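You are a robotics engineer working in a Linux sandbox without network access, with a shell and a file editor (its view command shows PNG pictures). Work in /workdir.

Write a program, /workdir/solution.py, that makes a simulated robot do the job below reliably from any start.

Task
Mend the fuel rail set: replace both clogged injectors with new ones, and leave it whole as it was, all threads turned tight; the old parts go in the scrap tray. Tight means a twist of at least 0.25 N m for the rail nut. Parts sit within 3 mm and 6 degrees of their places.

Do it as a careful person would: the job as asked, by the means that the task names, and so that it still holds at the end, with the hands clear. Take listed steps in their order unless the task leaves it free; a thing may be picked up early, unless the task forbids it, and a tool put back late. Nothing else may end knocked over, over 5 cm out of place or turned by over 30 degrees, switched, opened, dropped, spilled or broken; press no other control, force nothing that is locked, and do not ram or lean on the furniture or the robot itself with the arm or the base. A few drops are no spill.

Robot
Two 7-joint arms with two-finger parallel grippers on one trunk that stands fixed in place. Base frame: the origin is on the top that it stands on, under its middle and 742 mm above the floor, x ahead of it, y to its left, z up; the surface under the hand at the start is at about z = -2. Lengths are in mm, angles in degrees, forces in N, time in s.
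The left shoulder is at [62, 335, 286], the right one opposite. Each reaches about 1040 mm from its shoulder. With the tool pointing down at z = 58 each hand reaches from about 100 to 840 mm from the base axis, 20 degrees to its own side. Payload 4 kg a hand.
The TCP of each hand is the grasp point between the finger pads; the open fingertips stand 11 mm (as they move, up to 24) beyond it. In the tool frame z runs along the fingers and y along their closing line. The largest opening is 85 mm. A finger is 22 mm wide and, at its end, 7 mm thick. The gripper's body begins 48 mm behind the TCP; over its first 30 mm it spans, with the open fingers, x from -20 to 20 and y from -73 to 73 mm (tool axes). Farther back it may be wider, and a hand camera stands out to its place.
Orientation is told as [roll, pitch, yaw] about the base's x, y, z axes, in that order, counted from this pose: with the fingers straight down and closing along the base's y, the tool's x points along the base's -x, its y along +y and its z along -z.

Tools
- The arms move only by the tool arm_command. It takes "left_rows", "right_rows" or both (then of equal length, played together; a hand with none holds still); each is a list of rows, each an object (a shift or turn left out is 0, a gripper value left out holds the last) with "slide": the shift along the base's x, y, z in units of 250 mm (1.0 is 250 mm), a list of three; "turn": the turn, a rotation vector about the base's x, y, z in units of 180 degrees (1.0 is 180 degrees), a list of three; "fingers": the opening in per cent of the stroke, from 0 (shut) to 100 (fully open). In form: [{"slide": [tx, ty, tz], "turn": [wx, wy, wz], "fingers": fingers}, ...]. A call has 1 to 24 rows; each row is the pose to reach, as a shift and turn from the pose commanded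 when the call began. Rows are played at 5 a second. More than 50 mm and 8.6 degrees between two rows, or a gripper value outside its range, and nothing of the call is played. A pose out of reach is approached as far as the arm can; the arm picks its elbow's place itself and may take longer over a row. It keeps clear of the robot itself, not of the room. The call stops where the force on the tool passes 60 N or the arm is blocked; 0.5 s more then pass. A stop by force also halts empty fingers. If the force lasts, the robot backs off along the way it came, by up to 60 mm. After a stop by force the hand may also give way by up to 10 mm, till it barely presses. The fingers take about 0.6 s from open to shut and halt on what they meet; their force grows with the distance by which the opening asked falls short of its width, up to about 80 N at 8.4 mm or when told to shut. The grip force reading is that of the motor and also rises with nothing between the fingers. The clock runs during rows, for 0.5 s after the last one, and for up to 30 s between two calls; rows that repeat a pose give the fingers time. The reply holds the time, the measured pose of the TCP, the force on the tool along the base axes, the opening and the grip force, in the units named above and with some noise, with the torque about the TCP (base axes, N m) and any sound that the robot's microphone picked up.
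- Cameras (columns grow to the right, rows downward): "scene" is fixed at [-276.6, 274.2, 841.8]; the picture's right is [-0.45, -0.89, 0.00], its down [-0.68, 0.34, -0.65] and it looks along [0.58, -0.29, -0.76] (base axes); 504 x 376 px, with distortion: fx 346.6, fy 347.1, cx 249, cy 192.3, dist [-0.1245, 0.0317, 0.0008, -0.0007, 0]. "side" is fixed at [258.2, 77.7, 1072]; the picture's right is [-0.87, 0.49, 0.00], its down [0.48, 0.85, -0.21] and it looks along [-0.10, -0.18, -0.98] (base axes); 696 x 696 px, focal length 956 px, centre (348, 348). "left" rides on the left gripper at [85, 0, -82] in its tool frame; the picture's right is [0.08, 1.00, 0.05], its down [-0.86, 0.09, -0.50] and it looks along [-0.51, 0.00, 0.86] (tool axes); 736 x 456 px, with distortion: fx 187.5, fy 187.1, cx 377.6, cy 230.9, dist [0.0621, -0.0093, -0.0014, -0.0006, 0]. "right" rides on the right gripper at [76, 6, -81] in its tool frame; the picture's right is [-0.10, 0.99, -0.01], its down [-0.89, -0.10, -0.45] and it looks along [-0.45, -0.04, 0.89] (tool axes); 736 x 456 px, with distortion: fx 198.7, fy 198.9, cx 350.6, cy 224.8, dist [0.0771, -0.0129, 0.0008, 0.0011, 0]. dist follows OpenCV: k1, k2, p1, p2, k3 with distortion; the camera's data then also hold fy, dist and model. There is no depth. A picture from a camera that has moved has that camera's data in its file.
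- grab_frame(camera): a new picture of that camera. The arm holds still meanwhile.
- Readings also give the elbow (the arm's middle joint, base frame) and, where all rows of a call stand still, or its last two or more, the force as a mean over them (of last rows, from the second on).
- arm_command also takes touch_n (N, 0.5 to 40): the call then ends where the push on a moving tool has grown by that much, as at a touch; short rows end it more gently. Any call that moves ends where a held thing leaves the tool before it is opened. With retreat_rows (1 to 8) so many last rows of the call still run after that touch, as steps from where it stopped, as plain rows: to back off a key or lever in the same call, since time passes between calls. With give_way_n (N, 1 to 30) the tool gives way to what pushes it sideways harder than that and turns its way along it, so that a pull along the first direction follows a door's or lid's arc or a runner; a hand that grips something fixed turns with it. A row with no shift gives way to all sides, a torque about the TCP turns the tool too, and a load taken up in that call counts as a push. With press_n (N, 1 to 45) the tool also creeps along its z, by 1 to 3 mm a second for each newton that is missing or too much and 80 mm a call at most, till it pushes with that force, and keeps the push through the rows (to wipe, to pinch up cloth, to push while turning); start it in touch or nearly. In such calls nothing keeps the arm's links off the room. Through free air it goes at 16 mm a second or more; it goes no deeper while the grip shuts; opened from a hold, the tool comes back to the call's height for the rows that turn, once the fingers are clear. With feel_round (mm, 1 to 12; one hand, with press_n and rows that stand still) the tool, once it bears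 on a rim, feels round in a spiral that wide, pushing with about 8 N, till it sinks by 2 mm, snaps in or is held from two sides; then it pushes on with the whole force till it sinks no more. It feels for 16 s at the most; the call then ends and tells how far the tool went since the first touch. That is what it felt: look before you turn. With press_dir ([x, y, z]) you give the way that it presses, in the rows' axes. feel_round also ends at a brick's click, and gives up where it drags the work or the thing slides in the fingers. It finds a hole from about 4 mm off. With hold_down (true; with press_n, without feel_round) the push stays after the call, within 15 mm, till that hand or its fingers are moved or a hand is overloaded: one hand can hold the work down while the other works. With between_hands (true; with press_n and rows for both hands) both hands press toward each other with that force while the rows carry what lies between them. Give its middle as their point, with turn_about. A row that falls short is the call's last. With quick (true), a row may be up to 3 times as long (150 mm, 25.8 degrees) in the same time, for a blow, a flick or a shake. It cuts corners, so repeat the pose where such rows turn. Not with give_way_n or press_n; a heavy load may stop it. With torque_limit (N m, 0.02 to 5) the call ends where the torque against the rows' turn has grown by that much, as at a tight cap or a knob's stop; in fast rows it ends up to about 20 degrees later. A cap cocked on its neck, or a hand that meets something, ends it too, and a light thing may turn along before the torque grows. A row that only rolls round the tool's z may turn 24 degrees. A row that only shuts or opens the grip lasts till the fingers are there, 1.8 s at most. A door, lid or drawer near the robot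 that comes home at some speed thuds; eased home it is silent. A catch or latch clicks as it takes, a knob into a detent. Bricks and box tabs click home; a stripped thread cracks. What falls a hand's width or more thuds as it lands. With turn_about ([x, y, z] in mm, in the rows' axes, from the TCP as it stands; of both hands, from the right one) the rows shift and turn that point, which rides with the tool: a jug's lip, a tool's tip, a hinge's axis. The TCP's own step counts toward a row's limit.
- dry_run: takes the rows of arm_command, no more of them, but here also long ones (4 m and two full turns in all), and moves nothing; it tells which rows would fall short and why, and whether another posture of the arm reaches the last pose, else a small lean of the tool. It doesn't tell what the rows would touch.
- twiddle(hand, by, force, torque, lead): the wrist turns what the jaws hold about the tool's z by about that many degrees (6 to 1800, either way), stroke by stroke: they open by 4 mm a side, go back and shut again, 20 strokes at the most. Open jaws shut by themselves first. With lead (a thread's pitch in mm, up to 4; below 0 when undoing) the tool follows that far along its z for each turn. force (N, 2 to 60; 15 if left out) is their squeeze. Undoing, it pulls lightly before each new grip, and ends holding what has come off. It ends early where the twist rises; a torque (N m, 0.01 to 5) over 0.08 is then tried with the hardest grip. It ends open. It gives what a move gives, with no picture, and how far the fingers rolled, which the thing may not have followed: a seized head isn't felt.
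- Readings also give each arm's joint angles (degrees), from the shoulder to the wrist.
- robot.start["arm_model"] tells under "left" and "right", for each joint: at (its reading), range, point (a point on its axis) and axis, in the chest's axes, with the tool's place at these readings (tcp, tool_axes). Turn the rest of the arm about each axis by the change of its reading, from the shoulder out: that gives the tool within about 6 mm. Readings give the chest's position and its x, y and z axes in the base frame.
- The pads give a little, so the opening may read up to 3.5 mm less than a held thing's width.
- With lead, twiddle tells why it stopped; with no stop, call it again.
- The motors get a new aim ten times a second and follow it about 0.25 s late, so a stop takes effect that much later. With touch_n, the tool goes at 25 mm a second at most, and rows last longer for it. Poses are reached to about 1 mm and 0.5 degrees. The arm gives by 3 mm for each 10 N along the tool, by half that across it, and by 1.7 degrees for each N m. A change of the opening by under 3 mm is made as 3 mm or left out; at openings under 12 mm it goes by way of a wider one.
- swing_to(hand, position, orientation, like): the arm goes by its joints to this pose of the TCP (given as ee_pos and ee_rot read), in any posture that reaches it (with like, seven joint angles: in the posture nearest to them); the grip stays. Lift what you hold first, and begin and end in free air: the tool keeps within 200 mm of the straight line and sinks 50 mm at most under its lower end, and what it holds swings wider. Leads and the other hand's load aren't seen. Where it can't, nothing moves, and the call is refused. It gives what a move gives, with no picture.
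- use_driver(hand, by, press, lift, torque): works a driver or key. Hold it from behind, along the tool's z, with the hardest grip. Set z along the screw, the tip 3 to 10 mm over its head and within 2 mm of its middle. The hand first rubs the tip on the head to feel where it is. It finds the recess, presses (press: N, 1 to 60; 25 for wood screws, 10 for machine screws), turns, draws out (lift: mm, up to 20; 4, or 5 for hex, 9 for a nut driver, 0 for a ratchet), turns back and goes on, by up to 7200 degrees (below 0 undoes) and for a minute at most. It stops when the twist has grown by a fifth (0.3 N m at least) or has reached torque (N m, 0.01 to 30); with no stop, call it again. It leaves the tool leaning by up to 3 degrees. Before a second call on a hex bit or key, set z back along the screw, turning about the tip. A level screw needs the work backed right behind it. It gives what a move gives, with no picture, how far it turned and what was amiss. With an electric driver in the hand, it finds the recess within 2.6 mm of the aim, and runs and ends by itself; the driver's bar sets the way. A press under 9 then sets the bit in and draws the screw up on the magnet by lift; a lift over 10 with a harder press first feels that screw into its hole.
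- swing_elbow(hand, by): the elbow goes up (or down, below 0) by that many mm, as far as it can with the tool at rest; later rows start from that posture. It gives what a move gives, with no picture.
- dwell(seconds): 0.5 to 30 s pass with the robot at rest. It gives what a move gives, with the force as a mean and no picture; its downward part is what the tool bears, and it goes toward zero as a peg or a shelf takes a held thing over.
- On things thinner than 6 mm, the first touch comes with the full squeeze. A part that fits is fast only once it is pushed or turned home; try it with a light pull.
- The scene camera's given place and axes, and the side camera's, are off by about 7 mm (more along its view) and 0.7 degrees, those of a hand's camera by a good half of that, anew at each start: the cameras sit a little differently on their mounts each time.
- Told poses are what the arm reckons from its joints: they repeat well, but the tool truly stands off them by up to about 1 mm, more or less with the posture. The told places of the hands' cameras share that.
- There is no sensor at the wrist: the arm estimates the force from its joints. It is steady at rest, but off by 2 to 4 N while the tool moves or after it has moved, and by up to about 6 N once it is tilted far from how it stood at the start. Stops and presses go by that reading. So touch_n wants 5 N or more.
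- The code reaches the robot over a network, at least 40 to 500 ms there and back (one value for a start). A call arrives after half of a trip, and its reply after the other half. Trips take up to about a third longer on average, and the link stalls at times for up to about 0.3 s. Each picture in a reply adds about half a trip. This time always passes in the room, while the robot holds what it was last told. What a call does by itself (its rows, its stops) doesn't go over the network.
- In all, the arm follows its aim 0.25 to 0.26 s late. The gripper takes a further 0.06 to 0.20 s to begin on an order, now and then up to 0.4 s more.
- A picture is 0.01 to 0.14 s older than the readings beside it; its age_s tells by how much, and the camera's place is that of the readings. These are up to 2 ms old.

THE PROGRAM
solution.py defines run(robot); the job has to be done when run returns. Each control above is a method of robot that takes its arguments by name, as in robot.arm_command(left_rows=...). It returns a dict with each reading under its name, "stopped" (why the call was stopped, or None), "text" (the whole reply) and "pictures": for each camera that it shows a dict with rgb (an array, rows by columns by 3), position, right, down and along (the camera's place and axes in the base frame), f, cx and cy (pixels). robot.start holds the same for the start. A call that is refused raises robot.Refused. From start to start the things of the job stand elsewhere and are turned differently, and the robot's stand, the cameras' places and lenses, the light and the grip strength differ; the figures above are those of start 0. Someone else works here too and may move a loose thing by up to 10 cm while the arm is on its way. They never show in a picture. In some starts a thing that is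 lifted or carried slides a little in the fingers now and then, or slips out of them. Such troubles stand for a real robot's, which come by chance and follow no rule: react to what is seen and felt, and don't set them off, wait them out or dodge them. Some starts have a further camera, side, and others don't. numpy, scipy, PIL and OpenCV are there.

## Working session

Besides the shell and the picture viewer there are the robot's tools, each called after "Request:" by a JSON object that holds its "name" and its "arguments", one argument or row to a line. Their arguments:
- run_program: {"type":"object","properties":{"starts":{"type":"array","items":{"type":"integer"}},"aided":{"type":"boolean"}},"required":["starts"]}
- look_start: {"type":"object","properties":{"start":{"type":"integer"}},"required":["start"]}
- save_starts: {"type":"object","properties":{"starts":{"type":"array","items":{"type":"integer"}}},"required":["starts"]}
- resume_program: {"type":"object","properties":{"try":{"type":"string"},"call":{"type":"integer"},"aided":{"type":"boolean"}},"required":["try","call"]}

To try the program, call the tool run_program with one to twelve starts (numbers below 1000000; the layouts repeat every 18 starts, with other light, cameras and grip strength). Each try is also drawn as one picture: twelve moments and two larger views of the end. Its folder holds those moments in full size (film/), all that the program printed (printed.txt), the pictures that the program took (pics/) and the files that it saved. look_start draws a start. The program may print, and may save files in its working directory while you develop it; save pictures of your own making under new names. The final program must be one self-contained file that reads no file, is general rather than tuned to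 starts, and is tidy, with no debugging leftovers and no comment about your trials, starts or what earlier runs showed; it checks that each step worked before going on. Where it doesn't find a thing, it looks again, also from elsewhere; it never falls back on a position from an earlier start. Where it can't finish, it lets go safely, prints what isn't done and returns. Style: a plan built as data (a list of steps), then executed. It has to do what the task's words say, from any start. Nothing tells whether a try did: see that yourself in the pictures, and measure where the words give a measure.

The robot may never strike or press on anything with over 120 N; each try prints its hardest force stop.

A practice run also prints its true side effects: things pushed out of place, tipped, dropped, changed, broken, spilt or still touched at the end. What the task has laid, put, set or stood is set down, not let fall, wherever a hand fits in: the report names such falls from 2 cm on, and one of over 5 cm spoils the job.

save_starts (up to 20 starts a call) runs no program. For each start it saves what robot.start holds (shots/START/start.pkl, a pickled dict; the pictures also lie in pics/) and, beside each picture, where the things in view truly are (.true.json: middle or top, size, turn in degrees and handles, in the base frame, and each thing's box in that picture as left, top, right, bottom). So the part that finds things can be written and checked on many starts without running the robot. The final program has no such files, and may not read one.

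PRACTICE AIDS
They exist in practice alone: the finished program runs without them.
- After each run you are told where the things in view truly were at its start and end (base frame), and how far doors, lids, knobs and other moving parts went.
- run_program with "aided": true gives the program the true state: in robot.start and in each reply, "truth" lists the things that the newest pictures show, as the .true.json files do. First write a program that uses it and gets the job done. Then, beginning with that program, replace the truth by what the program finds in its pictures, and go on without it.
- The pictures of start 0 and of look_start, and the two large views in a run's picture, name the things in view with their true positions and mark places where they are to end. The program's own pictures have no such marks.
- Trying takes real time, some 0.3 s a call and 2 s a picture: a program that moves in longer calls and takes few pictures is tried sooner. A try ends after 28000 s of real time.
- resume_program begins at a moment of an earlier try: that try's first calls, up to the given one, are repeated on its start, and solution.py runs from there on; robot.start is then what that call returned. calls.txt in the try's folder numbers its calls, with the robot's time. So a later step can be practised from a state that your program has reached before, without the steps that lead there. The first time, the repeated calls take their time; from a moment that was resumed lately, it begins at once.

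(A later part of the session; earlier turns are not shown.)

```bash
cd /workdir/dev && cat src/i_steps.py
```

```text
# ---------------------------------------------------------------- the steps

PITCH, STROKE = 1.25, 260
PUSH_LIMIT, TWIST_LIMIT = 50.0, 0.6
FAR_TRAY = 14.0


def ring_offsets(*radii):
    return [(0, 0, 0)] + [turn(Z * way) @ (radius, 0, 0) for radius in radii for way in (0, 180, 60, 240, 120, 300)]


def find_everything(worker):
    views = worker.first_views + worker.survey(SURVEY)
    try:
        worker.bench = Bench(views)
    except Trouble:
        worker.bench = Bench(views + worker.survey(WIDER_SURVEY))


def choose_stroke(worker, nut):
    """The hand that can best turn a nut on its stud, the heading in the middle of its stroke, and the stroke's span."""
    options = []
    for hand, (span, middle) in itertools.product(worker.hands, ((STROKE, 0), (170, -45), (170, 0), (170, 45))):
        middle += heading(nut.pose.at - hand.shoulder)
        poses = [nut.top_grasp(middle + span * share, upright(nut.pose.at)).tool for share in np.linspace(-0.5, 0.5, 14)]
        cost = (STROKE - span) / 40 + hand.reach_to(nut.pose.at) / 300
        options.append((cost, hand, poses, nut.top_width + PLAY, middle, span))
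    hand, _, _, middle, span = worker.choose(options, [nut, worker.bench.rail], ample=6)
    return hand, middle, span


def look_at_nut(worker, hand, nut, middle, stroke):
    """Finds a nut on its stud from three sides, ends above it where the stroke begins, and returns the views."""
    worker.go(hand, from_above(nut.pose.at + 55 * Z, middle), OPEN)
    views = [worker.look(hand)]
    for angle in (stroke / 2, -stroke):
        hand.roll(angle)
        hand.move(hand.aim)
        views.append(worker.look(hand))
    pose, match = nut.find(views, nut.middle(), 0, worker.bench.table)
    if match < GOOD_MATCH - 0.1 or pose.axes[2, 2] < 0.7:
        worker.locate(nut)
        nut.mounted = nut.home is None or norm(nut.pose.at - nut.home.at) < 15
        raise Trouble("the nut is not seen on its stud")
    nut.pose = pose
    return views


def grip_nut(worker, hand, nut, higher=0.0):
    grasp = nut.top_grasp(heading(hand.aim.axes[:, 0]), nut.pose.moved(higher * Z))
    hand.set_gap(grasp.width + PLAY)
    worker.close_on(hand, nut, grasp)


def regrip_nut(hand, angle):
    """Lets go of a nut, rolls the hand and grips it again."""
    width = hand.gap
    hand.set_gap(width + PLAY)
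    hand.roll(angle)
    hand.set_gap(0)
    if abs(hand.gap - width) > 3.5:
        raise Trouble("the nut is no longer between the fingers")


def unscrew(worker, number):
    bench, nut = worker.bench, worker.bench.nuts[number]
    hand, middle, span = choose_stroke(worker, nut)
    views, covers = look_at_nut(worker, hand, nut, middle, span), [part for each in bench.nuts for part in each.parts()]
    x = align(views, lambda x: rail_outlines(bench.rail.pose.nudged((0, x[0], x[1], 0, 0, x[2])), bench.scale, covers)[:1],
              (2, 3, 0.5))[0]
    bench.studs[number] = np.array([*nut.pose.at[:2], bench.spot(0, NUT_HEIGHT).at[2] + x[1]])
    grip_nut(worker, hand, nut)
    grip = nut.top_grasp(0, upright(ORIGIN)).tool.inverse()
    for _ in range(0, 12 * 360, span):
        before = hand.pose @ grip
        if hand.roll(span, span / 360 * PITCH):
            raise Trouble("the nut does not turn")
        nut.pose = hand.pose @ grip
        if nut.pose.at[2] > bench.studs[number][2] + 4 and not hand.is_held_down():
            break
        regrip_nut(hand, -span)
    else:
        raise Trouble("the nut does not come off")
    hand.feel(-8 * Z)
    nut.pose = hand.pose @ grip
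    nut.home = nut.pose.moved((before.at - nut.pose.at) * (0.5, 0.5, 0))
    worker.lift(hand, nut, Grasp(hand.pose, hand.gap), 25)


def put_aside(worker, thing):
    worker.park(worker.fetch(thing), [thing.taker])


def take_off_nut(worker, number):
    nut = worker.bench.nuts[number]
    if nut.mounted:
        unscrew(worker, number)
    put_aside(worker, nut)


def reach_for(worker, thing, cost_of):
    """Brings a hand above a thing on the set, ready to pull it off; an arm pulls best close in. Returns the hand and the grasp."""
    options = [(cost_of(hand) + max(0, hand.reach_to(thing.pose.at) - 430) / 12, hand, [grasp.tool], grasp.width + PLAY, grasp)
               for hand in worker.hands for grasp in thing.grasps(worker.bench.table)]
    hand, _, gap, grasp = worker.choose(options, [thing])
    worker.go(hand, grasp.tool.backed(45), gap)
    return hand, grasp


def take_off_rail(worker):
    bench, rail = worker.bench, worker.bench.rail
    if rail.mounted:
        bench.fit_to_studs()
        hand, grasp = reach_for(worker, rail, lambda hand: hand.reach_to(bench.tray.at) / 1000)
        worker.close_on(hand, rail, grasp)
        worker.lift(hand, rail, grasp)
    put_aside(worker, rail)


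def tray_places(bench, injector, grip, offsets):
    """Pairs of a cost and a tool pose that lays an injector in the tray; the flatter, the better."""
    places = []
    for tilt, way, roll in itertools.product((62, 52, 40, 25, 0), range(0, 360, 30), range(0, 360, 45)):
        ahead, across = turn(Z * way) @ bench.tray.axes[:, 0], turn(Z * way) @ bench.tray.axes[:, 1]
        tool = from_above(ORIGIN, heading(ahead) + roll).turned(across * -tilt)
        middle, lowest = injector.middle(tool @ grip), np.vstack(injector.parts(tool @ grip))[:, 2].min()
        cost = (middle[2] - lowest) / 6 + tilt / 100 + 0.5 * abs(tool.axes[2, 1])
        tool = tool.moved(bench.tray.at - middle * (1, 1, 0) + (5 - lowest) * Z)
        places += [(cost + (aside == 0), tool.moved(aside * across)) for aside in offsets]
    return places


def tray_cost(bench, hand, injector, grip):
    return min([FAR_TRAY] + [cost + strain(hand.side, tool) for cost, tool in tray_places(bench, injector, grip, (0,))])


def pull_injector(worker, injector):
    grip = injector.top_grasp(0, upright(ORIGIN)).tool.inverse()
    costs = {hand: tray_cost(worker.bench, hand, injector, grip) + FAR_TRAY * (hand is injector.taker) for hand in worker.hands}
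    hand, grasp = reach_for(worker, injector, costs.get)
    if Injector(injector.pose, injector.scale).overlap([hand.look()]) > 0.3:
        raise Trouble("the injector that was taken for clogged looks good")
    worker.close_on(hand, injector, grasp)
    worker.lift(hand, injector, grasp)


def look_at_tray(worker, hand):
    """Finds the tray anew, and returns the view that shows it."""
    bench = worker.bench
    for distances in ((150, 190), FAR_LOOKS[1:]):
        views = worker.look_at(bench.tray.at, distances, [hand], count=1)
        found = find_tray(views, bench.table)
        if found and abs(found[1] - bench.tray_size).max() < 10:
            bench.tray = found[0]
            return views
    raise Trouble("the scrap tray is not in view")


def scrap_injector(worker, number):
    bench = worker.bench
    injector = bench.seated[bench.clogged_seats[number]]
    if injector.mounted:
        pull_injector(worker, injector)
    if injector.lost:
        worker.locate(injector)
        if bench.is_in_tray(injector):
            return
    hand = worker.holder_of(injector) or worker.pick_up(injector, lambda hand, *_: hand.reach_to(bench.tray.at) / 200)
    if tray_cost(bench, hand, injector, hand.grip) >= FAR_TRAY:
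        worker.park(hand, worker.hands)
        hand = worker.pick_up(injector, lambda other, *_: FAR_TRAY * (other is hand))
    look_at_tray(worker, hand)
    tool = worker.choose([(cost, hand, [tool, tool.moved(40 * Z), tool.backed(35)], hand.gap + PLAY)
                          for cost, tool in tray_places(bench, injector, hand.grip, (-24, 24, 0))], least=4, ample=12)[1][0]
    worker.go(hand, tool.moved(60 * Z))
    hand.move(tool.moved(20 * Z))
    if hand.feel(-22 * Z) and not hand.is_at(tool, 12):
        raise Trouble("the injector did not come down in the tray")
    worker.let_go(hand)
    others = [part for other in bench.seated if other is not injector for part in other.parts()]
    pose, match = injector.find([view.without(others) for view in look_at_tray(worker, hand)], injector.middle(), 50, bench.table)
    if match > FAINT_MATCH:
        injector.pose = pose
    if not bench.is_in_tray(injector):
        injector.lost = True
        raise Trouble("the injector does not lie in the tray")


def snap_in(worker, hand):
    """Presses the held injector home in its seat and lets go of it."""
    hand.snapped = False
    worker.lower_home(hand, 19, 6, ring_offsets(2.2, 4.2), 15)
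    hand.press(PUSH_LIMIT)
    if not hand.snapped:
        raise Trouble("the injector does not snap into its seat")
    injector = hand.leave()
    injector.pose, injector.mounted = injector.home, True
    worker.let_go(hand)


def look_at_seat(worker, injector):
    """Finds a seated injector's pose from straight above, where its connector stands out."""
    middle, options = injector.middle(), []
    for hand, facing, height in itertools.product(worker.hands, range(0, 360, 20), (120, 150, 190)):
        tool = from_above(ORIGIN, facing)
        tool = tool.moved(middle + height * Z - tool(hand.mount.at))
        shift, vector = hand.aim.way_to(tool)
        options.append((height / 60 + norm(shift) / 300 + norm(vector) / 300, hand, [tool], OPEN))
    hand, (tool,), _ = worker.choose(options, least=10, ample=25)
    worker.go(hand, tool, OPEN)
    views = [hand.look()]
    pose = max((injector.home.turned(Z * yaw) for yaw in range(0, 360, 10)), key=lambda pose: injector.overlap(views, pose))
    x = align(views, lambda x: injector.outlines(pose.nudged((x[0], x[1], 0, 0, 0, x[2])))[:1], (3, 3, 15))[0]
    if injector.overlap(views, pose.nudged((x[0], x[1], 0, 0, 0, x[2]))) < 0.5:
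        raise Trouble("the new injector is not seen in its seat")
    injector.pose = pose.turned(Z * x[2])


def fit_new_injector(worker, number):
    """Puts a new injector in, and again as long as its connector does not point like the others."""
    bench = worker.bench
    injector = bench.spares[number]
    injector.home = bench.seated[bench.clogged_seats[number]].home
    for slack in (2.5, 3.0, 4.0, 5.0):
        if not injector.mounted:
            snap_in(worker, worker.fetch(injector))
        look_at_seat(worker, injector)
        if abs(injector.pose.way_to(injector.home)[1][2]) < slack:
            return
        hand, grasp = reach_for(worker, injector, lambda hand: norm(hand.aim.at - injector.pose.at) / 300)
        worker.close_on(hand, injector, grasp)
        worker.lift(hand, injector, grasp, 18)
    raise Trouble("the injector's connector does not point the right way")


def put_back_rail(worker):
    rail = worker.bench.rail
    if not rail.mounted:
        hand = worker.fetch(rail)
        worker.lower_home(hand, 22, 6, ring_offsets(1.6) + [(0, 0, 0.6), (0, 0, -0.6)] + ring_offsets(3.2), 15)
        hand.snapped = False
        hand.press(20)
        if not hand.is_at(hand.tool_for_load(rail.home), 4.5):
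            raise Trouble("the rail is not down on its posts")
        rail.mounted = True
        worker.let_go(hand)


def start_nut(worker, nut):
    """Sets a nut on its stud and turns it until the thread holds it."""
    hand = worker.fetch(nut)
    worker.lower_home(hand, 10, 2, ring_offsets(1.6, 3.0))
    nut.mounted = True
    hand.leave()
    hand.roll(-120, -PITCH / 3, torque_limit=TWIST_LIMIT)
    worker.let_go(hand)


def turn_down(worker, hand, nut, span, height):
    """Turns a nut from this height over its seat until the twist limit is reached, or else past the turns that it needs."""
    grip_nut(worker, hand, nut, 3)
    grip, lowest = hand.pose.inverse() @ nut.pose, hand.aim.at[2] - max(height, 0)
    for _ in range(0, int(max(height + 0.5, 2) / PITCH * 360), span):
        if hand.roll(-span, max(-span / 360 * PITCH, lowest - hand.aim.at[2]), torque_limit=TWIST_LIMIT):
            break
        regrip_nut(hand, span)
    nut.pose = hand.pose @ grip
    worker.let_go(hand)


def screw_on_nut(worker, number):
    """Turns a nut down in rounds. It is tight once a whole round with the hardest grip no longer sinks it."""
    nut, seat, last = worker.bench.nuts[number], worker.bench.studs[number][2], np.inf
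    if not nut.mounted:
        start_nut(worker, nut)
    hand, middle, span = choose_stroke(worker, nut)
    look_at_nut(worker, hand, nut, middle, -span)
    while nut.pose.at[2] < last - 0.9:
        last = nut.pose.at[2]
        turn_down(worker, hand, nut, span, last - seat)
        look_at_nut(worker, hand, nut, middle, -span)
    if nut.pose.at[2] > seat + 3.5:
        unscrew(worker, number)
        raise Trouble("the nut does not go down on the rail")


def clear_hands(worker):
    """Sets down whatever is still held and brings both hands to rest."""
    for hand in sorted(worker.hands, key=lambda hand: bool(hand.held)):
        if hand.held:
            worker.park(hand, [hand])
        worker.send_to_rest(hand)


PLAN = [("find the set, the tray and the new injectors", find_everything),
        ("take off the first rail nut", take_off_nut, 0),
        ("take off the second rail nut", take_off_nut, 1),
        ("take off the rail", take_off_rail),
        ("scrap the first clogged injector", scrap_injector, 0),
        ("scrap the second clogged injector", scrap_injector, 1),
        ("fit the first new injector", fit_new_injector, 0),
        ("fit the second new injector", fit_new_injector, 1),
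        ("put the rail back", put_back_rail),
        ("screw the first rail nut on tight", screw_on_nut, 0),
        ("screw the second rail nut on tight", screw_on_nut, 1),
        ("bring the hands clear", clear_hands)]
ATTEMPTS = 8


def carry_out(worker, title, step, *arguments):
    """Tries a step until it has worked, and tells whether it has. Each step takes up from the state that it finds."""
    worker.tried.clear()
    for _ in range(ATTEMPTS):
        try:
            step(worker, *arguments)
            return True
        except worker.troubles as trouble:
            print(f"Trouble in the step '{title}': {trouble}.")
            with contextlib.suppress(*worker.troubles):
                worker.draw_back()
    return False


def run(robot):
    worker = Worker(robot)
    for number, step in enumerate(PLAN):
        if not carry_out(worker, *step):
            carry_out(worker, *PLAN[-1])
            print("Not done: " + "; ".join(title for title, *_ in PLAN[number:-1] or [step]) + ".")
            return
    print("The fuel rail set is mended.")
```

```bash
cd /workdir/dev && cat src/e_hands.py
```

```text
# ---------------------------------------------------------------- the hands

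FREE_ROOM = 25.0
TOUCH = 10.0
GIVE = 0.3


def true_camera_shift(view):
    """How far a hand camera truly is off its told place, found from where it sees the open fingers.

    The view is given in the tool frame, and so is the shift.
    """
    h, t = OPEN / 2, fingertip(OPEN)
    edges = [(np.multiply(a, (1, side, 1)), np.multiply(b, (1, side, 1)), side) for side in (-1, 1)
             for a, b in (((-11, h, t - 30), (-11, h, t - 4)), ((-6.5, h, t), (7.5, h, t)))]
    points = np.vstack([np.linspace(a, b, 10) for a, b, _ in edges])
    along = np.repeat([unit(b - a) * side for a, b, side in edges], 10, axis=0)
    normals = unit(view.project(points + along) - view.project(points))[:, ::-1] * (1, -1)
    across = np.arange(-14, 14.1, 0.7)
    shifts = box(across, across, np.arange(-14, 14.1, 2)) @ axes_from(view.camera.at, Y).T
    pixels, light = view.project(points - shifts[:, None]), np.log(view.tint("light") + 20)
    contrast = np.clip(sample(light, pixels + normals) - sample(light, pixels - normals), -0.6, 0.6).mean(1)
    shift = shifts[contrast.argmax()]
    for _ in range(3):
        seen = find_edges(view, "dark", view.project(points - shift), normals, 2)[0]
        shift = least_squares(lambda d: ((view.project(points - d) - seen) * normals).sum(1), shift,
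                              loss="soft_l1", f_scale=0.3).x
    return shift


class Hand:
    """One arm with its gripper and camera. `readings` is shared by both hands."""

    def __init__(self, robot, name, readings):
        self.robot, self.name, self.readings = robot, name, readings
        self.side = 1 if name == "left" else -1
        self.shoulder = SHOULDER * (1, self.side, 1)
        self.rest = from_above((370, 540 * self.side, 380), 60 * self.side)
        self.aim = self.pose
        self.mount = self.pose.inverse() @ camera_of(robot.start["pictures"][name])
        self.correction = upright(true_camera_shift(View(robot.start["pictures"][name], self.mount)) @ self.mount.axes)
        self.held, self.grasp, self.held_gap, self.snapped = None, None, 0.0, False
        self.grip = self.first_grip = self.grip_bias = None
        self.random = np.random.default_rng(0)

    def read(self, what):
        return np.array(self.readings[f"{self.name}_{what}"], float)

    @property
    def pose(self):
        return Pose(self.read("ee_pos"), Rotation.from_euler("xyz", self.read("ee_rot"), degrees=True).as_matrix() @ DOWN)

    @property
    def gap(self):
        return float(self.read("finger_gap"))

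    @property
    def push(self):
        """The force with which the tool pushes down; below 0 it pulls."""
        return self.read("contact_force")[2]

    @property
    def load(self):
        """The parts of what is held, in the tool frame."""
        return self.held.parts(self.grip) if self.held else []

    def reach_to(self, point):
        return norm((point - self.shoulder)[:2])

    def heard(self, sound):
        return any(line.startswith("heard") and sound in line for line in self.readings["text"].splitlines())

    def arm_parts(self, tool=None):
        """The arm's links as they stand, or as they would with the tool at a pose."""
        elbow = elbow_for(self.side, tool) if tool else self.read("elbow")
        return [rod(self.shoulder, elbow, 62), rod(elbow, (tool or self.pose).backed(HAND_LENGTH).at, 55)]

    def parts(self, tool=None):
        return self.arm_parts(tool) + (tool or self.pose).place(gripper_parts(self.gap) + WRIST_PARTS + self.load)

    def gauge(self, obstacles, gap=None):
        """A function that tells how much room the arm and its load would have with the tool at a pose."""
        points = hand_points(round(gap or self.gap))
        points = np.vstack([points, wireframe(self.load, 15)]) if self.held else points

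        def room(tool):
            forearm = np.linspace(elbow_for(self.side, tool), tool.backed(HAND_LENGTH).at, 8)
            return obstacles.clearance(tool(points), obstacles.clearance(forearm, 105) - 50)

        return room

    def view(self, picture):
        view = View(picture, camera_of(picture) @ self.correction)
        view.tool = camera_of(picture) @ self.mount.inverse()
        return view.without(view.tool.place(gripper_parts(self.gap)))

    def look(self):
        return self.view(self.robot.grab_frame(camera=self.name)["pictures"][self.name])

    def take(self, thing, grasp):
        """Notes that the fingers have shut on a thing, which brings it to their middle."""
        self.held, self.grasp, self.held_gap = thing, grasp, self.gap
        self.grip = (grasp.tool.inverse() @ thing.pose).moved(grasp.tool.local(self.pose.at) * (-1, 0, -1))
        if grasp.hold == "top":
            self.know_grip(self.grip, self.look())

    def see_grip(self, view):
        return self.held.fit_in_hand([view.seen_from(self.pose)], self.first_grip)

    def know_grip(self, grip, view):
        """Takes a measure of the grip, and notes by how much the hand's own view is off it."""
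        self.grip = self.first_grip = grip
        self.grip_bias = self.see_grip(view).inverse() @ grip

    def check_grip(self):
        """Looks how far a thing that is held by its top has slid in the fingers, and tells whether it is still held so."""
        if abs(self.gap - self.held_gap) > 2.5:
            self.grasp.hold = "awkward"
        if self.grasp.hold == "top":
            self.grip = self.see_grip(self.look()) @ self.grip_bias
        return self.grasp.hold == "top"

    def tool_for_load(self, pose):
        """The tool pose that brings the held thing to a pose."""
        return pose @ self.grip.inverse()

    def leave(self):
        """Notes that the held thing stays where it is now."""
        thing, self.held = self.held, None
        thing.pose = self.pose @ self.grip
        return thing

    def rows(self, poses):
        """The rows for poses, with turns that run on smoothly past half a revolution."""
        rows, last = [], ORIGIN
        for shift, vector in map(self.aim.way_to, poses):
            last = min(vector, vector - 360 * unit(vector), key=lambda v: norm(v - last))
            rows.append({"slide": (shift / 250).tolist(), "turn": (last / 180).tolist()})
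        return rows

    def note(self, reply, aim=None):
        """Takes in the reply to a call that moved this arm."""
        self.readings.update(reply)
        self.aim = self.pose if aim is None or reply["stopped"] else aim
        self.snapped = self.heard("snap") or self.snapped and not self.heard("pop")
        if self.held and (self.gap < self.held_gap / 2 or "left the tool" in reply["text"]):
            thing = self.leave()
            thing.lost = True
            raise Trouble(f"the {thing.name} slipped out of the {self.name} hand")

    def command(self, rows, **options):
        """Plays rows and tells whether they were stopped."""
        aim = self.aim.moved(np.multiply(rows[-1].get("slide", ORIGIN), 250))
        aim = aim.turned(np.multiply(rows[-1].get("turn", ORIGIN), 180))
        self.note(self.robot.arm_command(**{f"{self.name}_rows": rows}, **options), aim)
        if "out of reach" in self.readings["text"]:
            self.aim = self.pose
            raise Trouble(f"the {self.name} arm cannot reach its place")
        return bool(self.readings["stopped"])

    def set_gap(self, gap):
        self.command([{"fingers": float(np.clip(gap / 85 * 100, 0, 100))}])

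    def is_at(self, pose, slack):
        shift, vector = self.pose.way_to(pose)
        return norm(shift) < slack and norm(vector) < slack * 0.6

    def follow(self, poses):
        """Goes through poses in free air and comes to rest at the last."""
        poses = [*poses, poses[-1]]
        for first in range(0, len(poses), 24):
            if self.command(self.rows(poses[first:first + 24])):
                raise Trouble(f"the {self.name} arm was stopped on its way")
        if not self.is_at(poses[-1], 2.0):
            self.command([{}, {}])
        if not self.is_at(poses[-1], 8.0):
            raise Trouble(f"the {self.name} arm did not get to its place")

    def line(self, goal, step, start=None):
        start = start or self.aim
        shift, vector = start.way_to(goal)
        count = int(max(norm(shift) / step, norm(vector) / 8)) + 1
        return [start.moved(shift * k / count).turned(vector * k / count) for k in range(1, count + 1)]

    def move(self, goal, step=30):
        self.follow(self.line(goal, step))

    def settle(self, goal):
        """Goes to a pose and corrects what the readings show to be left over."""
        for slack in (0.4, 0.8, 1.0):
            if self.is_at(goal, slack):
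                break
            self.aim = self.pose
            self.move(goal)

    def shift(self, vector, step=30, **options):
        """Shifts the aim, in touch with things or not, and tells whether that was stopped."""
        return self.command(self.rows(self.line(self.aim.moved(vector), step)), **options)

    def feel(self, vector, force=TOUCH):
        """Shifts slowly and tells whether that ended at a touch. A touch counts once it is felt twice."""
        end, way, first_touch = self.aim.at + vector, unit(vector), None
        while self.shift(vector, max(2.0, norm(vector) / 23), touch_n=force):
            vector = way * ((end - self.aim.at) @ way)
            if vector @ way < GIVE * force + 1 or first_touch is not None and norm(self.aim.at - first_touch) < 1:
                return True
            first_touch = self.aim.at
        return False

    def press(self, force):
        """Pushes down until a snap is heard or the force is reached, and eases off."""
        for _ in range(18):
            if self.snapped or self.push >= force or self.shift(-np.clip((force - self.push) / 10, 0.7, 2) * Z):
                break
        self.shift(max(self.push, 0) * GIVE * Z)

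    def is_held_down(self):
        """Tells by a light pull whether what the fingers grip is fast."""
        height = self.pose.at[2]
        self.shift(4 * Z)
        rise = self.pose.at[2] - height
        self.shift(-4 * Z)
        return rise < 2.5

    def roll(self, angle, rise=0.0, step=11, **options):
        """Turns the upright tool about the vertical, and tells whether that was stopped."""
        count = int(abs(angle) / step) + 1
        axis = -self.aim.axes[:, 2]
        return self.command([{"turn": (axis * angle * k / count / 180).tolist(), "slide": [0, 0, rise * k / count / 250]}
                             for k in range(1, count + 1)], **options)

    def can_bend_to(self, pose):
        joints = joints_for(self.side, pose)
        return all(JOINTS_POSSIBLE[k, 0] <= joints[k] <= JOINTS_POSSIBLE[k, 1] for k in (3, 5))

    def raised(self, pose, height):
        """The pose lifted toward a height, as far as the joints allow."""
        while pose.at[2] < height and self.can_bend_to(pose.moved(20 * Z)):
            pose = pose.moved(20 * Z)
        return pose

    def drawn_clear(self, pose, room):
        """The pose drawn back until it has room round it, as far as the joints allow."""
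        best, most = pose, room(pose)
        for backed in map(pose.backed, range(15, 160, 15)):
            if most >= FREE_ROOM or not self.can_bend_to(backed):
                break
            best, most = max((best, most), (backed, room(backed)), key=lambda pair: pair[1])
        return best

    def arc(self, first, last):
        """The tool poses by which the joints go straight from one posture to another."""
        fine = [tool_for(self.side, joints) for joints in np.linspace(first, last, int(abs(last - first).max() / 3) + 2)]
        steps = [max(norm(shift) / 40, norm(vector) / 7) for shift, vector in map(Pose.way_to, fine, fine[1:])]
        shares = np.interp(np.linspace(0, sum(steps), int(sum(steps) + 1.99)), np.cumsum([0] + steps), np.linspace(0, 1, len(fine)))
        return [tool_for(self.side, first + (last - first) * share) for share in shares[1:]]

    def search(self, first, last, is_free):
        """A free route between postures, from trees of short moves grown at both ends; None if they do not meet."""
        def nearest(tree, joints):
            return min(tree, key=lambda path: norm((path[-1] - joints) * JOINT_LEVERS))

        trees = [[first]], [[last]]
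        for count in range(1200):
            target = self.random.uniform(*JOINTS_POSSIBLE.T)
            path = nearest(trees[count % 2], target)
            path = path + [path[-1] + (target - path[-1]) * min(1, self.random.uniform(4, 25) / norm((target - path[-1]) * JOINT_LEVERS))]
            if is_free(self.arc(*path[-2:])):
                trees[count % 2].append(path)
                rest = nearest(trees[1 - count % 2], path[-1])
                if is_free(self.arc(path[-1], rest[-1])):
                    path, route = (rest + path[::-1] if count % 2 else path + rest[::-1]), []
                    while len(path) > 1:
                        far = next(k for k in range(len(path) - 1, 0, -1) if k == 1 or is_free(self.arc(path[0], path[k])))
                        route, path = route + self.arc(path[0], path[far]), path[far:]
                    return route
        return None

    def routes(self, start, goal, room):
        """Free routes between two poses: first those that rise, cross and sink, the lowest first; then searched ones."""
        def is_free(route):
            return all(-120 < pose.at[0] < 720 and abs(pose.at[1]) < 660 and room(pose) >= needed
                       for pose in route[1::2] + route[::2])

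        needed = min(FREE_ROOM, room(start), room(goal)) - 3
        for height in (0, 120, 180, 240, 320, 420):
            up, down = self.raised(start, height), self.raised(goal, height)
            crossing = self.arc(joints_for(self.side, up), joints_for(self.side, down))
            route = self.line(up, 40, start) + crossing + self.line(goal, 30, down)
            if is_free(route):
                yield route
        for needed in (needed, needed, min(needed, 12)):
            route = self.search(joints_for(self.side, start), joints_for(self.side, goal), is_free)
            if route:
                yield route

    def can_follow(self, poses):
        some = poses[::-(len(poses) // 24 + 1)][::-1]
        try:
            return "every row is in reach" in self.robot.dry_run(**{f"{self.name}_rows": self.rows(some)})["text"]
        except self.robot.Refused:
            return False

    def ease_posture(self):
        """Rolls the wrist back from beyond half a turn and brings the elbow up, which is where routes expect them."""
        wrist = self.read("joint angles")[6]
        if abs(wrist - joints_for(self.side, self.pose)[6]) > 260:
            self.roll(0.3 * wrist * self.side)
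        for _ in range(3):
            if norm(self.read("elbow") - elbow_for(self.side, self.pose)) > 130:
                self.note(self.robot.swing_elbow(hand=self.name, by=400))

    def is_wound_up(self):
        joints = self.read("joint angles")
        return abs(joints[0]) > 160 or abs(joints - joints_for(self.side, self.pose)).max() > 120

    def unwind(self):
        """From rest, goes by the joints to the posture that routes expect there."""
        angles = Rotation.from_matrix(self.rest.axes @ DOWN).as_euler("xyz", degrees=True)
        with contextlib.suppress(self.robot.Refused):
            self.note(self.robot.swing_to(hand=self.name, position=self.rest.at.tolist(), orientation=angles.tolist(),
                                          like=joints_for(self.side, self.rest).tolist()))

    def travel(self, goal, obstacles, gap=None):
        """Goes to a pose, clear of the obstacles, and arrives with this opening."""
        room, present_room = self.gauge(obstacles, gap), self.gauge(obstacles)
        if room(goal) < -3:
            raise NoRoom(f"there is no room for the {self.name} hand at its place")
        way_out = self.drawn_clear(self.aim, lambda pose: min(room(pose), present_room(pose)))
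        if way_out is not self.aim:
            self.move(way_out)
        if gap and abs(gap - self.gap) > 2:
            self.set_gap(gap)
        self.ease_posture()
        way_in, self.aim = self.drawn_clear(goal, room), self.pose
        for route in self.routes(self.aim, way_in, room):
            route += self.line(goal, 25, way_in)
            if self.can_follow(route):
                self.follow(route)
                self.ease_posture()
                return
        raise NoRoom(f"the {self.name} arm finds no way to its place")
```

```bash
cd /workdir/dev && cat src/d_parts.py src/f_things.py
```

```text
# ---------------------------------------------------------------- the parts' shapes

# The manifold's frame: on the table between the studs, x along the row, y toward the plenum.
SEATS, STUDS = (-108, -36, 36, 108), (-158, 158)
SEAT_HEIGHT, RAIL_HEIGHT, NUT_HEIGHT, STUD_TOP = 45.4, 100.0, 131.0, 143.0
MANIFOLD = ([box((-176, 176), (-25, 25), (0, 42)), rod((-130, 103, 38), (125, 103, 38), 27),
             box((124, 130), (75, 131), (0, 68))]
            + [rod((x, 0, 43), (x, 0, 58), 14) for x in SEATS]
            + [rod((x, 26, 24), (x, 84, 40), 15) for x in SEATS]
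            + [part + (x, 0, 0) for x in STUDS for part in (
                box((-20, 20), (-50, 50), (0, 4)), box((-6, 6), (-45, 45), (4, 8)),
                rod((0, 0, 43), (0, 0, 126), 10), rod((0, 0, 126), (0, 0, STUD_TOP), 3))])

# The rail, from the middle of its cups' rims.
RAIL_TUBE = np.vstack([box((-129, 129), (-11, 11), (13, 29)), box((-129, 129), (-9, 9), (31,))])
RAIL_EARS = [part for x in STUDS for part in (box((0.81 * x, x), (-7.8, 7.8), (26, 31)),
                                              lathe((26, 11), (31, 11)) + (x, 0, 0))]
RAIL_CUPS = [lathe((0, 10.3), (13, 10.3)) + (x, 0, 0) for x in SEATS]
RAIL_VALVE = [lathe((31, 6.5), (35.5, 6.5), sides=6), lathe((35.5, 4.7), (45.5, 4.7))]
RAIL = [RAIL_TUBE, *RAIL_EARS, *RAIL_CUPS, *RAIL_VALVE]

# A nut, from the boss on its underside. Its faces are told by their edges (tint, points, the share that shows),
# and by rings that lie in the hole, on the face, inside the rim and outside it.
NUT = lathe((0, 8.7), (3.5, 12.5), (15, 12.5))
NUT_EDGES = {1: [("any", lathe((15, 11.8)), 1), ("dark", lathe((15, 4.1)), 1)],
             -1: [("any", lathe((3.5, 12)), 1), ("any", lathe((0, 8.7)), 0.55), ("dark", lathe((0, 4.1)), 1)]}
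NUT_RINGS = {1: lathe((15, 2.5), (15, 8), (15, 10), (15, 14), sides=16),
             -1: lathe((0, 2.5), (0, 6.7), (3.5, 10.5), (3.5, 14.5), sides=16)}

# An injector, from the tip of its nozzle, with the connector toward -y.
CONNECTOR = Pose(46.0 * Z, turn(X * 23.5))
INJECTOR_BODY = [lathe((23, 9.9), (50.8, 9.9), (54, 7.5)), CONNECTOR(box((-6.9, 6.9), (-19, -6), (-4.4, 4.4)))]
INJECTOR_ENDS = [lathe((0.5, 5), (3, 6.5), (13.5, 6.5)), lathe((13.5, 8.9), (23, 8.9)),
                 lathe((54, 6.4), (61, 6.4), (64, 4.3))]
INJECTOR_RINGS = [lathe((7.8, 6.8)), lathe((59.5, 6.7))]
INJECTOR_SOCKET = [CONNECTOR(box((-5.5, 5.5), (-19.4, -18.4), (-4, 4)))]
INJECTOR = INJECTOR_BODY + INJECTOR_ENDS

# The spares holder, from the table under its middle.
HOLDER = [box((-24, 24), (-59, 59), (0, 4))] + [lathe((4, 14), (21, 14)) + (0, y, 0) for y in (-32, 32)]

TRAY_HEIGHT = 36.0

# The leaflet's stand, from the middle of its front edge; x runs from -1 to 1 over its width.
LEAFLET = np.vstack([box((-1, 1), (-8, 215), (0,)), box((-1, 1), (150, 215), (297,))])
LEAFLET_LEAN, LEAFLET_WIDTH = 28.0, 430.0
# ---------------------------------------------------------------- the loose things

WORK_AREA = (-80, 760), (-680, 680)
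FAINT_MATCH, GOOD_MATCH = 0.3, 0.55
FIXED = 1e-3


@dataclass(eq=False)
class Grasp:
    """A way to take a thing. `laying` are the tool's axes for setting it down again, unless it then points down.

    Held by its "top" a thing can be mounted, by its "side" handed over; if the hold is "awkward", only set down.
    """
    tool: Pose
    width: float
    hold: str = "top"
    cost: float = 0.0
    laying: np.ndarray = None


def above_table(tool, width, table):
    """A tool pose, drawn back as far as the opened fingertips need to clear the table."""
    lowest = tool(box((-11, 11), (-width / 2 - 13, width / 2 + 13), (fingertip(width),)))[:, 2].min()
    return tool.backed(max(0, table + 1.5 - lowest) / max(-tool.axes[2, 2], 0.1))


@dataclass(eq=False)
class Thing:
    """A loose part with its pose as last seen or left. `home` is where `taker` took it off the set."""
    pose: Pose
    scale: float
    mounted: bool = True
    lost: bool = False
    home: Pose = None
    taker: Hand = None

    slides, sure_outlines = (FIXED, 3, FIXED, FIXED), 2

    def parts(self, pose=None):
        return (pose or self.pose).place(self.shape, self.scale)

    def middle(self, pose=None):
        return (pose or self.pose)(self.middle_height * self.scale * Z)

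    def centred(self, middle, axes):
        """The pose with these axes in which its middle is at a point."""
        return Pose(middle, axes).backed(self.middle_height * self.scale)

    def nudged(self, pose, change):
        """A pose shifted and turned about the thing's middle, in its own axes."""
        pose = Pose(self.middle(pose), pose.axes).nudged(change)
        return self.centred(pose.at, pose.axes)

    def top_grasp(self, facing, pose=None):
        """The grasp along the thing's own z, with the camera toward this heading in the thing's frame."""
        width = self.top_width * self.scale
        return Grasp((pose or self.pose) @ from_above((self.tip_height * self.scale + fingertip(width)) * Z, facing), width)

    def grasps(self, table):
        return [self.top_grasp(facing) for facing in self.facings] if self.pose.axes[2, 2] > 0.7 else self.lying_grasps(table)

    def homes(self):
        """The poses in which it may go back on the set."""
        return [self.home]

    def find(self, views, near, reach, table):
        """The pose round a place in which it matches the views best, and how well, from 0 to 1."""
        fits = [(pose, match) for pose, match in self.fits(views, near, reach, table) if -8 < self.middle(pose)[2] - table < 175]
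        return max(fits, key=lambda fit: fit[1], default=(self.pose, 0.0))

    def seen_at(self, pose):
        """Takes a sighting, unless it only confirms where a hand has left the thing, which is known more exactly."""
        if self.lost or norm(np.vstack(self.parts(pose)) - np.vstack(self.parts())).max() > self.sight_error:
            self.pose, self.lost = pose, False

    def fit_in_hand(self, views, grip):
        """Refines the thing's pose in a hand from views that are given in the tool frame."""
        pivot = upright((fingertip(self.top_width) - 4) * Z)
        spreads, count, offsets = (*self.slides, 0.3, FIXED), self.sure_outlines, (0,)
        if len(views) > 1:
            spreads, count, offsets = (2, 2, 5, self.slides[3], 0.3, 3), None, (0, -4, 4)

        def slid(x):
            return pivot.nudged((x[0], 0, x[1], x[5], x[2], 0)) @ pivot.inverse() @ grip @ upright(ORIGIN, x[3])

        fits = []
        for aside, sunk, tilt in itertools.product(offsets, (0, 3.5, 7), offsets):
            start = (aside, sunk, 0, 0, 0, 2 * tilt)
            x, shares = align(views, lambda x: self.outlines(slid(x + start).moved(x[4] * Y))[:count], spreads)
            fits.append((shares.mean() - norm(start) / 200, x + start))
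        return slid(max(fits, key=lambda fit: fit[0])[1])


def nut_outlines(pose, scale, faces=(1,)):
    body = [pose(NUT * scale)] if faces != (1,) else []
    return [(tint, [pose(edge * scale)], body) for face in faces for tint, edge, _ in NUT_EDGES[face]]


def dark_spots(view):
    """The pixels in the middle of small dark spots, the darkest first."""
    light = np.log(view.tint("light") + 10)
    depth = np.max([cv2.GaussianBlur(light, (0, 0), 2 * size) - cv2.GaussianBlur(light, (0, 0), size)
                    for size in (1, 1.8, 3.2, 5)], axis=0)
    peaks = (depth == cv2.dilate(depth, np.ones((9, 9)))) & (depth > 0.08) & (view.clear > 0)
    return np.argwhere(peaks)[np.argsort(-depth[peaks]), ::-1]


class Nut(Thing):
    name, shape, facings = "nut", [NUT], dict.fromkeys(range(0, 360, 20), 0)
    middle_height, tip_height, top_width, sight_error = 7.5, 2.5, 24.6, 3.5

    def homes(self):
        return [upright(self.home.at, yaw) for yaw in self.facings]

    def outlines(self, pose):
        return nut_outlines(pose, self.scale)

    def likeness(self, views, middles, axes):
        """For each place, how much the views show a nut there: a dark hole in an even face with a sharp rim."""
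        total = np.zeros(len(middles))
        for view, (side, rings) in itertools.product(views, NUT_RINGS.items()):
            facing = unit(view.camera.at - middles) @ axes[:, 2] * side > 0.25
            pixels = view.project(middles[facing, None] + self.centred(ORIGIN, axes)(rings * self.scale))
            hole, face, inner, outer = np.split(np.log(sample(view.tint("light"), pixels) + 10), 4, axis=1)
            rim, depth = np.minimum(abs(inner - outer), 0.5).mean(1), np.minimum(np.median(face, axis=1) - hole.mean(1), 0.6)
            total[facing] += (rim + depth - 2 * face.std(1)).clip(0) * (sample(view.clear, pixels) > 0.99).all(1)
        return total

    def fit(self, views, pose):
        sights = [unit(view.camera.at - pose.at) @ pose.axes[:, 2] for view in views]
        faces = tuple(side for side in NUT_EDGES if max(np.multiply(sights, side)) > 0.25) or (1,)
        spreads = (2, 2, 2, 10 if abs(pose.axes[2, 2]) < 0.5 else FIXED)

        def placed(x):
            return self.centred(self.middle(pose) + x[:3], turn(Z * x[3]) @ pose.axes)

        x, shares = align(views, lambda x: nut_outlines(placed(x), self.scale, faces), spreads, (4, 3, 2.5, 2.5))
        return placed(x), np.mean(shares / [showing for face in faces for *_, showing in NUT_EDGES[face]])

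    def fits(self, views, near, reach, table):
        """Fits at the likeliest places: upright close by, or on either face or on its edge wherever a hole may be seen."""
        def behind_spots(heights):
            places = np.vstack([view.hit(spots, table + height) for view, spots in zip(views, holes) if len(spots)
                                for height in heights] + [near])
            return places[norm((places - near)[:, :2]) <= reach]

        holes, half = [dark_spots(view)[:150] for view in views], self.middle_height * self.scale
        flat, upended = behind_spots(np.arange(9, 170, 2.5)) - half * Z, behind_spots((8, 10, 12, 14, 16))
        close_by = near + box(np.arange(-9, 10), np.arange(-9, 10), np.arange(-10, 11, 2))
        trials = [(close_by, np.eye(3)), (flat, np.eye(3)), (flat, DOWN)]
        trials += [(upended + side * half * axes[:, 2], axes) for side in (-1, 1)
                   for axes in (turn(Z * yaw) @ turn(Y * 90) for yaw in range(0, 360, 15))]
        guesses = []
        for middles, axes in trials:
            likeness = self.likeness(views, middles, axes)
            for _ in range(2):
                middle = middles[likeness.argmax()]
                guesses.append((likeness.max(), self.centred(middle, axes)))
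                likeness[norm(middles - middle) < 20] = 0
        return [self.fit(views, pose) for likeness, pose in sorted(guesses, key=lambda guess: -guess[0])[:8] if likeness > 0.2]

    def grasps(self, table):
        """One that is not upright is rolled toward upright as it is set down; from a cramped place it is only taken out."""
        axis, width = self.pose.axes[:, 2], self.top_width * self.scale
        face = round(axis[2] * 0.7)
        grasps, roll = (super().grasps(table), 0) if face > 0 else ([], 76 if face else 60)
        ways = range(0, 360, 30) if face else [heading(axis)]
        for way, (facing, most_lean), lean in itertools.product(ways, ((0, 52), (180, 28)), (-25, 0, 24, 32)):
            ahead, across = turn(Z * way).T[:2]
            tool = from_above(self.middle() - ahead * lean / 6, way + facing).turned(across * lean)
            tool = above_table(tool.backed(fingertip(width) - 6), width, table)
            rolled = min(roll, lean + most_lean) if lean + most_lean > roll - 10 else 0
            grasps.append(Grasp(tool, width, "awkward", (rolled - lean) / 30 if rolled else 8, tool.turned(across * -rolled).axes))
        return grasps


def rail_outlines(pose, scale, covers=()):
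    valve = pose.place(RAIL_VALVE, scale)
    return [("blue", pose.place([RAIL_TUBE, *RAIL_EARS, *RAIL_CUPS], scale), [*valve, *covers]), ("any", valve, [])]


def blue_streak(views, height, shortest):
    """The middle and direction of the long blue patch at this height, and its length; None without one."""
    chart = Chart(*WORK_AREA, height, 2.5)
    blue = cv2.dilate(np.uint8(chart.votes(views, lambda view: view.mask("blue")) > 0.55), np.ones((7, 7)))
    for pose, (length, width) in map(rectangle, chart.patches(blue, 16 * shortest)):
        if length > shortest and width < max(70, length / 4.5):
            return pose, length
    return None


class Rail(Thing):
    name, shape, facings = "rail", RAIL, {0: 0, 180: 0}
    middle_height, tip_height, top_width, sight_error = 22.0, 8.0, 22.0, 5.0

    def outlines(self, pose):
        return rail_outlines(pose, self.scale)

    def overlap(self, views, pose):
        return overlap(views, *self.outlines(pose)[0])

    def fit(self, views, pose):
        """Where it comes out nearly level, on its cups or on its side, it is fitted as level."""
        def refined(pose, turns, *reaches):
            x, shares = align(views, lambda x: self.outlines(self.nudged(pose, x)), (8, 5, 5, *turns), *reaches)
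            return self.nudged(pose, x), shares

        pose, shares = refined(pose, (10, 3, 3), (12, 8, 6, 4, 3, 2.5))
        upward = np.round(pose.axes[2] * 0.6)
        if upward.any() and abs(pose.axes[2, 0]) < 0.04 and angle_between(pose.axes[2], upward) < 12:
            level = self.centred(self.middle(pose), turn(np.degrees(np.cross(pose.axes @ upward, Z))) @ pose.axes)
            pose, shares = refined(level, FIXED + 2 * abs(upward))
        return pose, 0.6 * self.overlap(views, pose) + shares @ (0.3, 0.1)

    def fits(self, views, near, reach, table):
        """Fits from where it was, and from the ends of the blue streak in each view and in all of them together."""
        way, sightings = self.pose.axes[:, 0], []
        for view, streak in ((view, blue_streak([view], near[2], 140)) for view in views):
            if streak:
                pose, length = streak
                way = pose.axes[:, 0] * np.copysign(1, pose.axes[:, 0] @ way)
                sightings.append([(view, pose.at + end * way * length / 2) for end in (-1, 1)])
        guesses = []
        for group in [[ends] for ends in sightings] + [sightings] * (len(sightings) > 1):
            first, last = map(crossing, zip(*group))
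            along, spare = unit(last - first), norm(last - first) / 2 - 178 * self.scale
            guesses += [self.centred((first + last) / 2 + shift * along, axes_from(along, Z)[:, (2, 0, 1)] @ turn(X * roll))
                        for roll in range(0, 360, 90) for shift in (-spare, 0, spare)]
        guesses.sort(key=lambda pose: -self.overlap(views, pose))
        likeliest = max((self.fit(views, pose) for pose in [self.pose] + guesses[:3]), key=lambda fit: fit[1])
        return [likeliest] + [self.fit(views, self.nudged(likeliest[0], (0, 0, 0, roll, 0, 0))) for roll in (90, 180, 270)]

    def lying_grasps(self, table):
        """Across the tube, between two cups or over one, so that its middle stays free for the other hand."""
        down = self.pose.axes[:, 1] * np.copysign(1, -self.pose.axes[2, 1])
        grasps = []
        for (x, low, cost), end, facing in itertools.product(((36, 0, 0), (72, 13, 0.5)), (-1, 1), (-1, 1)):
            width = (31 - low) * self.scale
            tool = Pose(self.pose(np.array([end * x, 0, (31 + low) / 2]) * self.scale), axes_from(down, self.pose.axes[:, 0] * facing))
            grasps.append(Grasp(above_table(tool.backed(fingertip(width) - 8), width, table), width, "side", cost))
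        return grasps


@dataclass(eq=False)
class Injector(Thing):
    tint: str = "green"

    name, shape, facings = "injector", INJECTOR, {facing: (wrap(facing + 90) / 60) ** 2 for facing in range(0, 360, 15)}
    middle_height, tip_height, top_width, sight_error = 39.0, 55.0, 12.8, 0.0
    slides, sure_outlines = (FIXED, 3, 5, 10), 1

    def outlines(self, pose):
        body, ends = pose.place(INJECTOR_BODY, self.scale), pose.place(INJECTOR_ENDS, self.scale)
        return [(self.tint, body, ends + pose.place(INJECTOR_SOCKET, self.scale)), ("any", ends, body),
                ("line", pose.place(INJECTOR_RINGS, self.scale), body + ends)]

    def overlap(self, views, pose=None):
        return overlap(views, *self.outlines(pose or self.pose)[0])

    def fit(self, views, pose):
        x, shares = align(views, lambda x: self.outlines(self.nudged(pose, x)), (4, 4, 4, 5, 5, 20))
        pose = self.nudged(pose, x)
        return pose, 0.6 * self.overlap(views, pose) + shares @ (0.2, 0.1, 0.1)

    def best_fits(self, views, guesses, count):
        """Fits from so many of the likeliest guesses that differ clearly."""
        different = []
        for guess in sorted(guesses, key=lambda pose: -self.overlap(views, pose)):
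            if len(different) < count and all(norm(guess.way_to(other)[1]) > 35 for other in different):
                different.append(guess)
        return [self.fit(views, guess) for guess in different]

    def rolled_fits(self, views, pose):
        return self.best_fits(views, [pose @ upright(ORIGIN, roll) for roll in range(0, 360, 15)], 2)

    def fits(self, views, near, reach, table):
        """Fits at the nearest patch of its colour, whichever way it lies or stands there."""
        chart, sightings = Chart.around(near, reach + 30, 1.5), []
        for view in views:
            patches = chart.patches(chart.votes([view], lambda view: view.mask(self.tint)) > 0.5, 150, 2500)
            middles = [patch.mean(0) for patch in patches if norm(patch.mean(0) - near) < reach]
            sightings += [(view, middle) for middle in sorted(middles, key=lambda middle: norm(middle - near))[:1]]
        if not sightings:
            return []
        middle, rests = crossing(sightings), [turn(Y * 90) @ turn(Z * roll) for roll in (10, 170, 270)] + [np.eye(3)]
        fits = self.best_fits(views, [self.centred(middle + 2 * axes[:, 1], axes)
                                      for axes in (turn(Z * yaw) @ rest for yaw in range(0, 360, 15) for rest in rests)], 4)
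        likeliest = max(fits, key=lambda fit: fit[1])[0]
        return fits + [fit for end_for_end in (0, 180)
                       for fit in self.rolled_fits(views, self.nudged(likeliest, (0, 0, 0, 0, end_for_end, 0)))]

    def lying_grasps(self, table):
        """Across the nozzle end or, where that is cramped, elsewhere."""
        axis = self.pose.axes[:, 2]
        across, grasps = unit(np.cross(axis, Z)), []
        down, levelling = np.cross(axis, across), tilted(self.pose.axes, 90) @ self.pose.axes.T
        for (hold, height, width, closing, cost), pitch, lean, facing in itertools.product(
                [("side", 12, 17.8, across, 0), ("side", 17.5, 19.8, across, 0.7),
                 ("awkward", 62, 12.8, across, 0.5), ("awkward", 32, 63.5, axis, 0.5)],
                (0, -13, 13, -26, 26, -39, 39), (0, -9, 9), (-1, 1)):
            along = np.cross(closing, down)
            axes = turn(along * lean) @ turn(closing * pitch) @ axes_from(down, along * facing)
            spot, width = self.pose((height + 0.12 * pitch * (closing is across)) * self.scale * Z), width * self.scale
            tool = above_table(Pose(spot, axes).backed(fingertip(width) - 8), width, table)
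            grasps.append(Grasp(tool, width, hold, cost + (pitch / 30) ** 2 + (lean / 8) ** 2, levelling @ axes))
        return grasps
```

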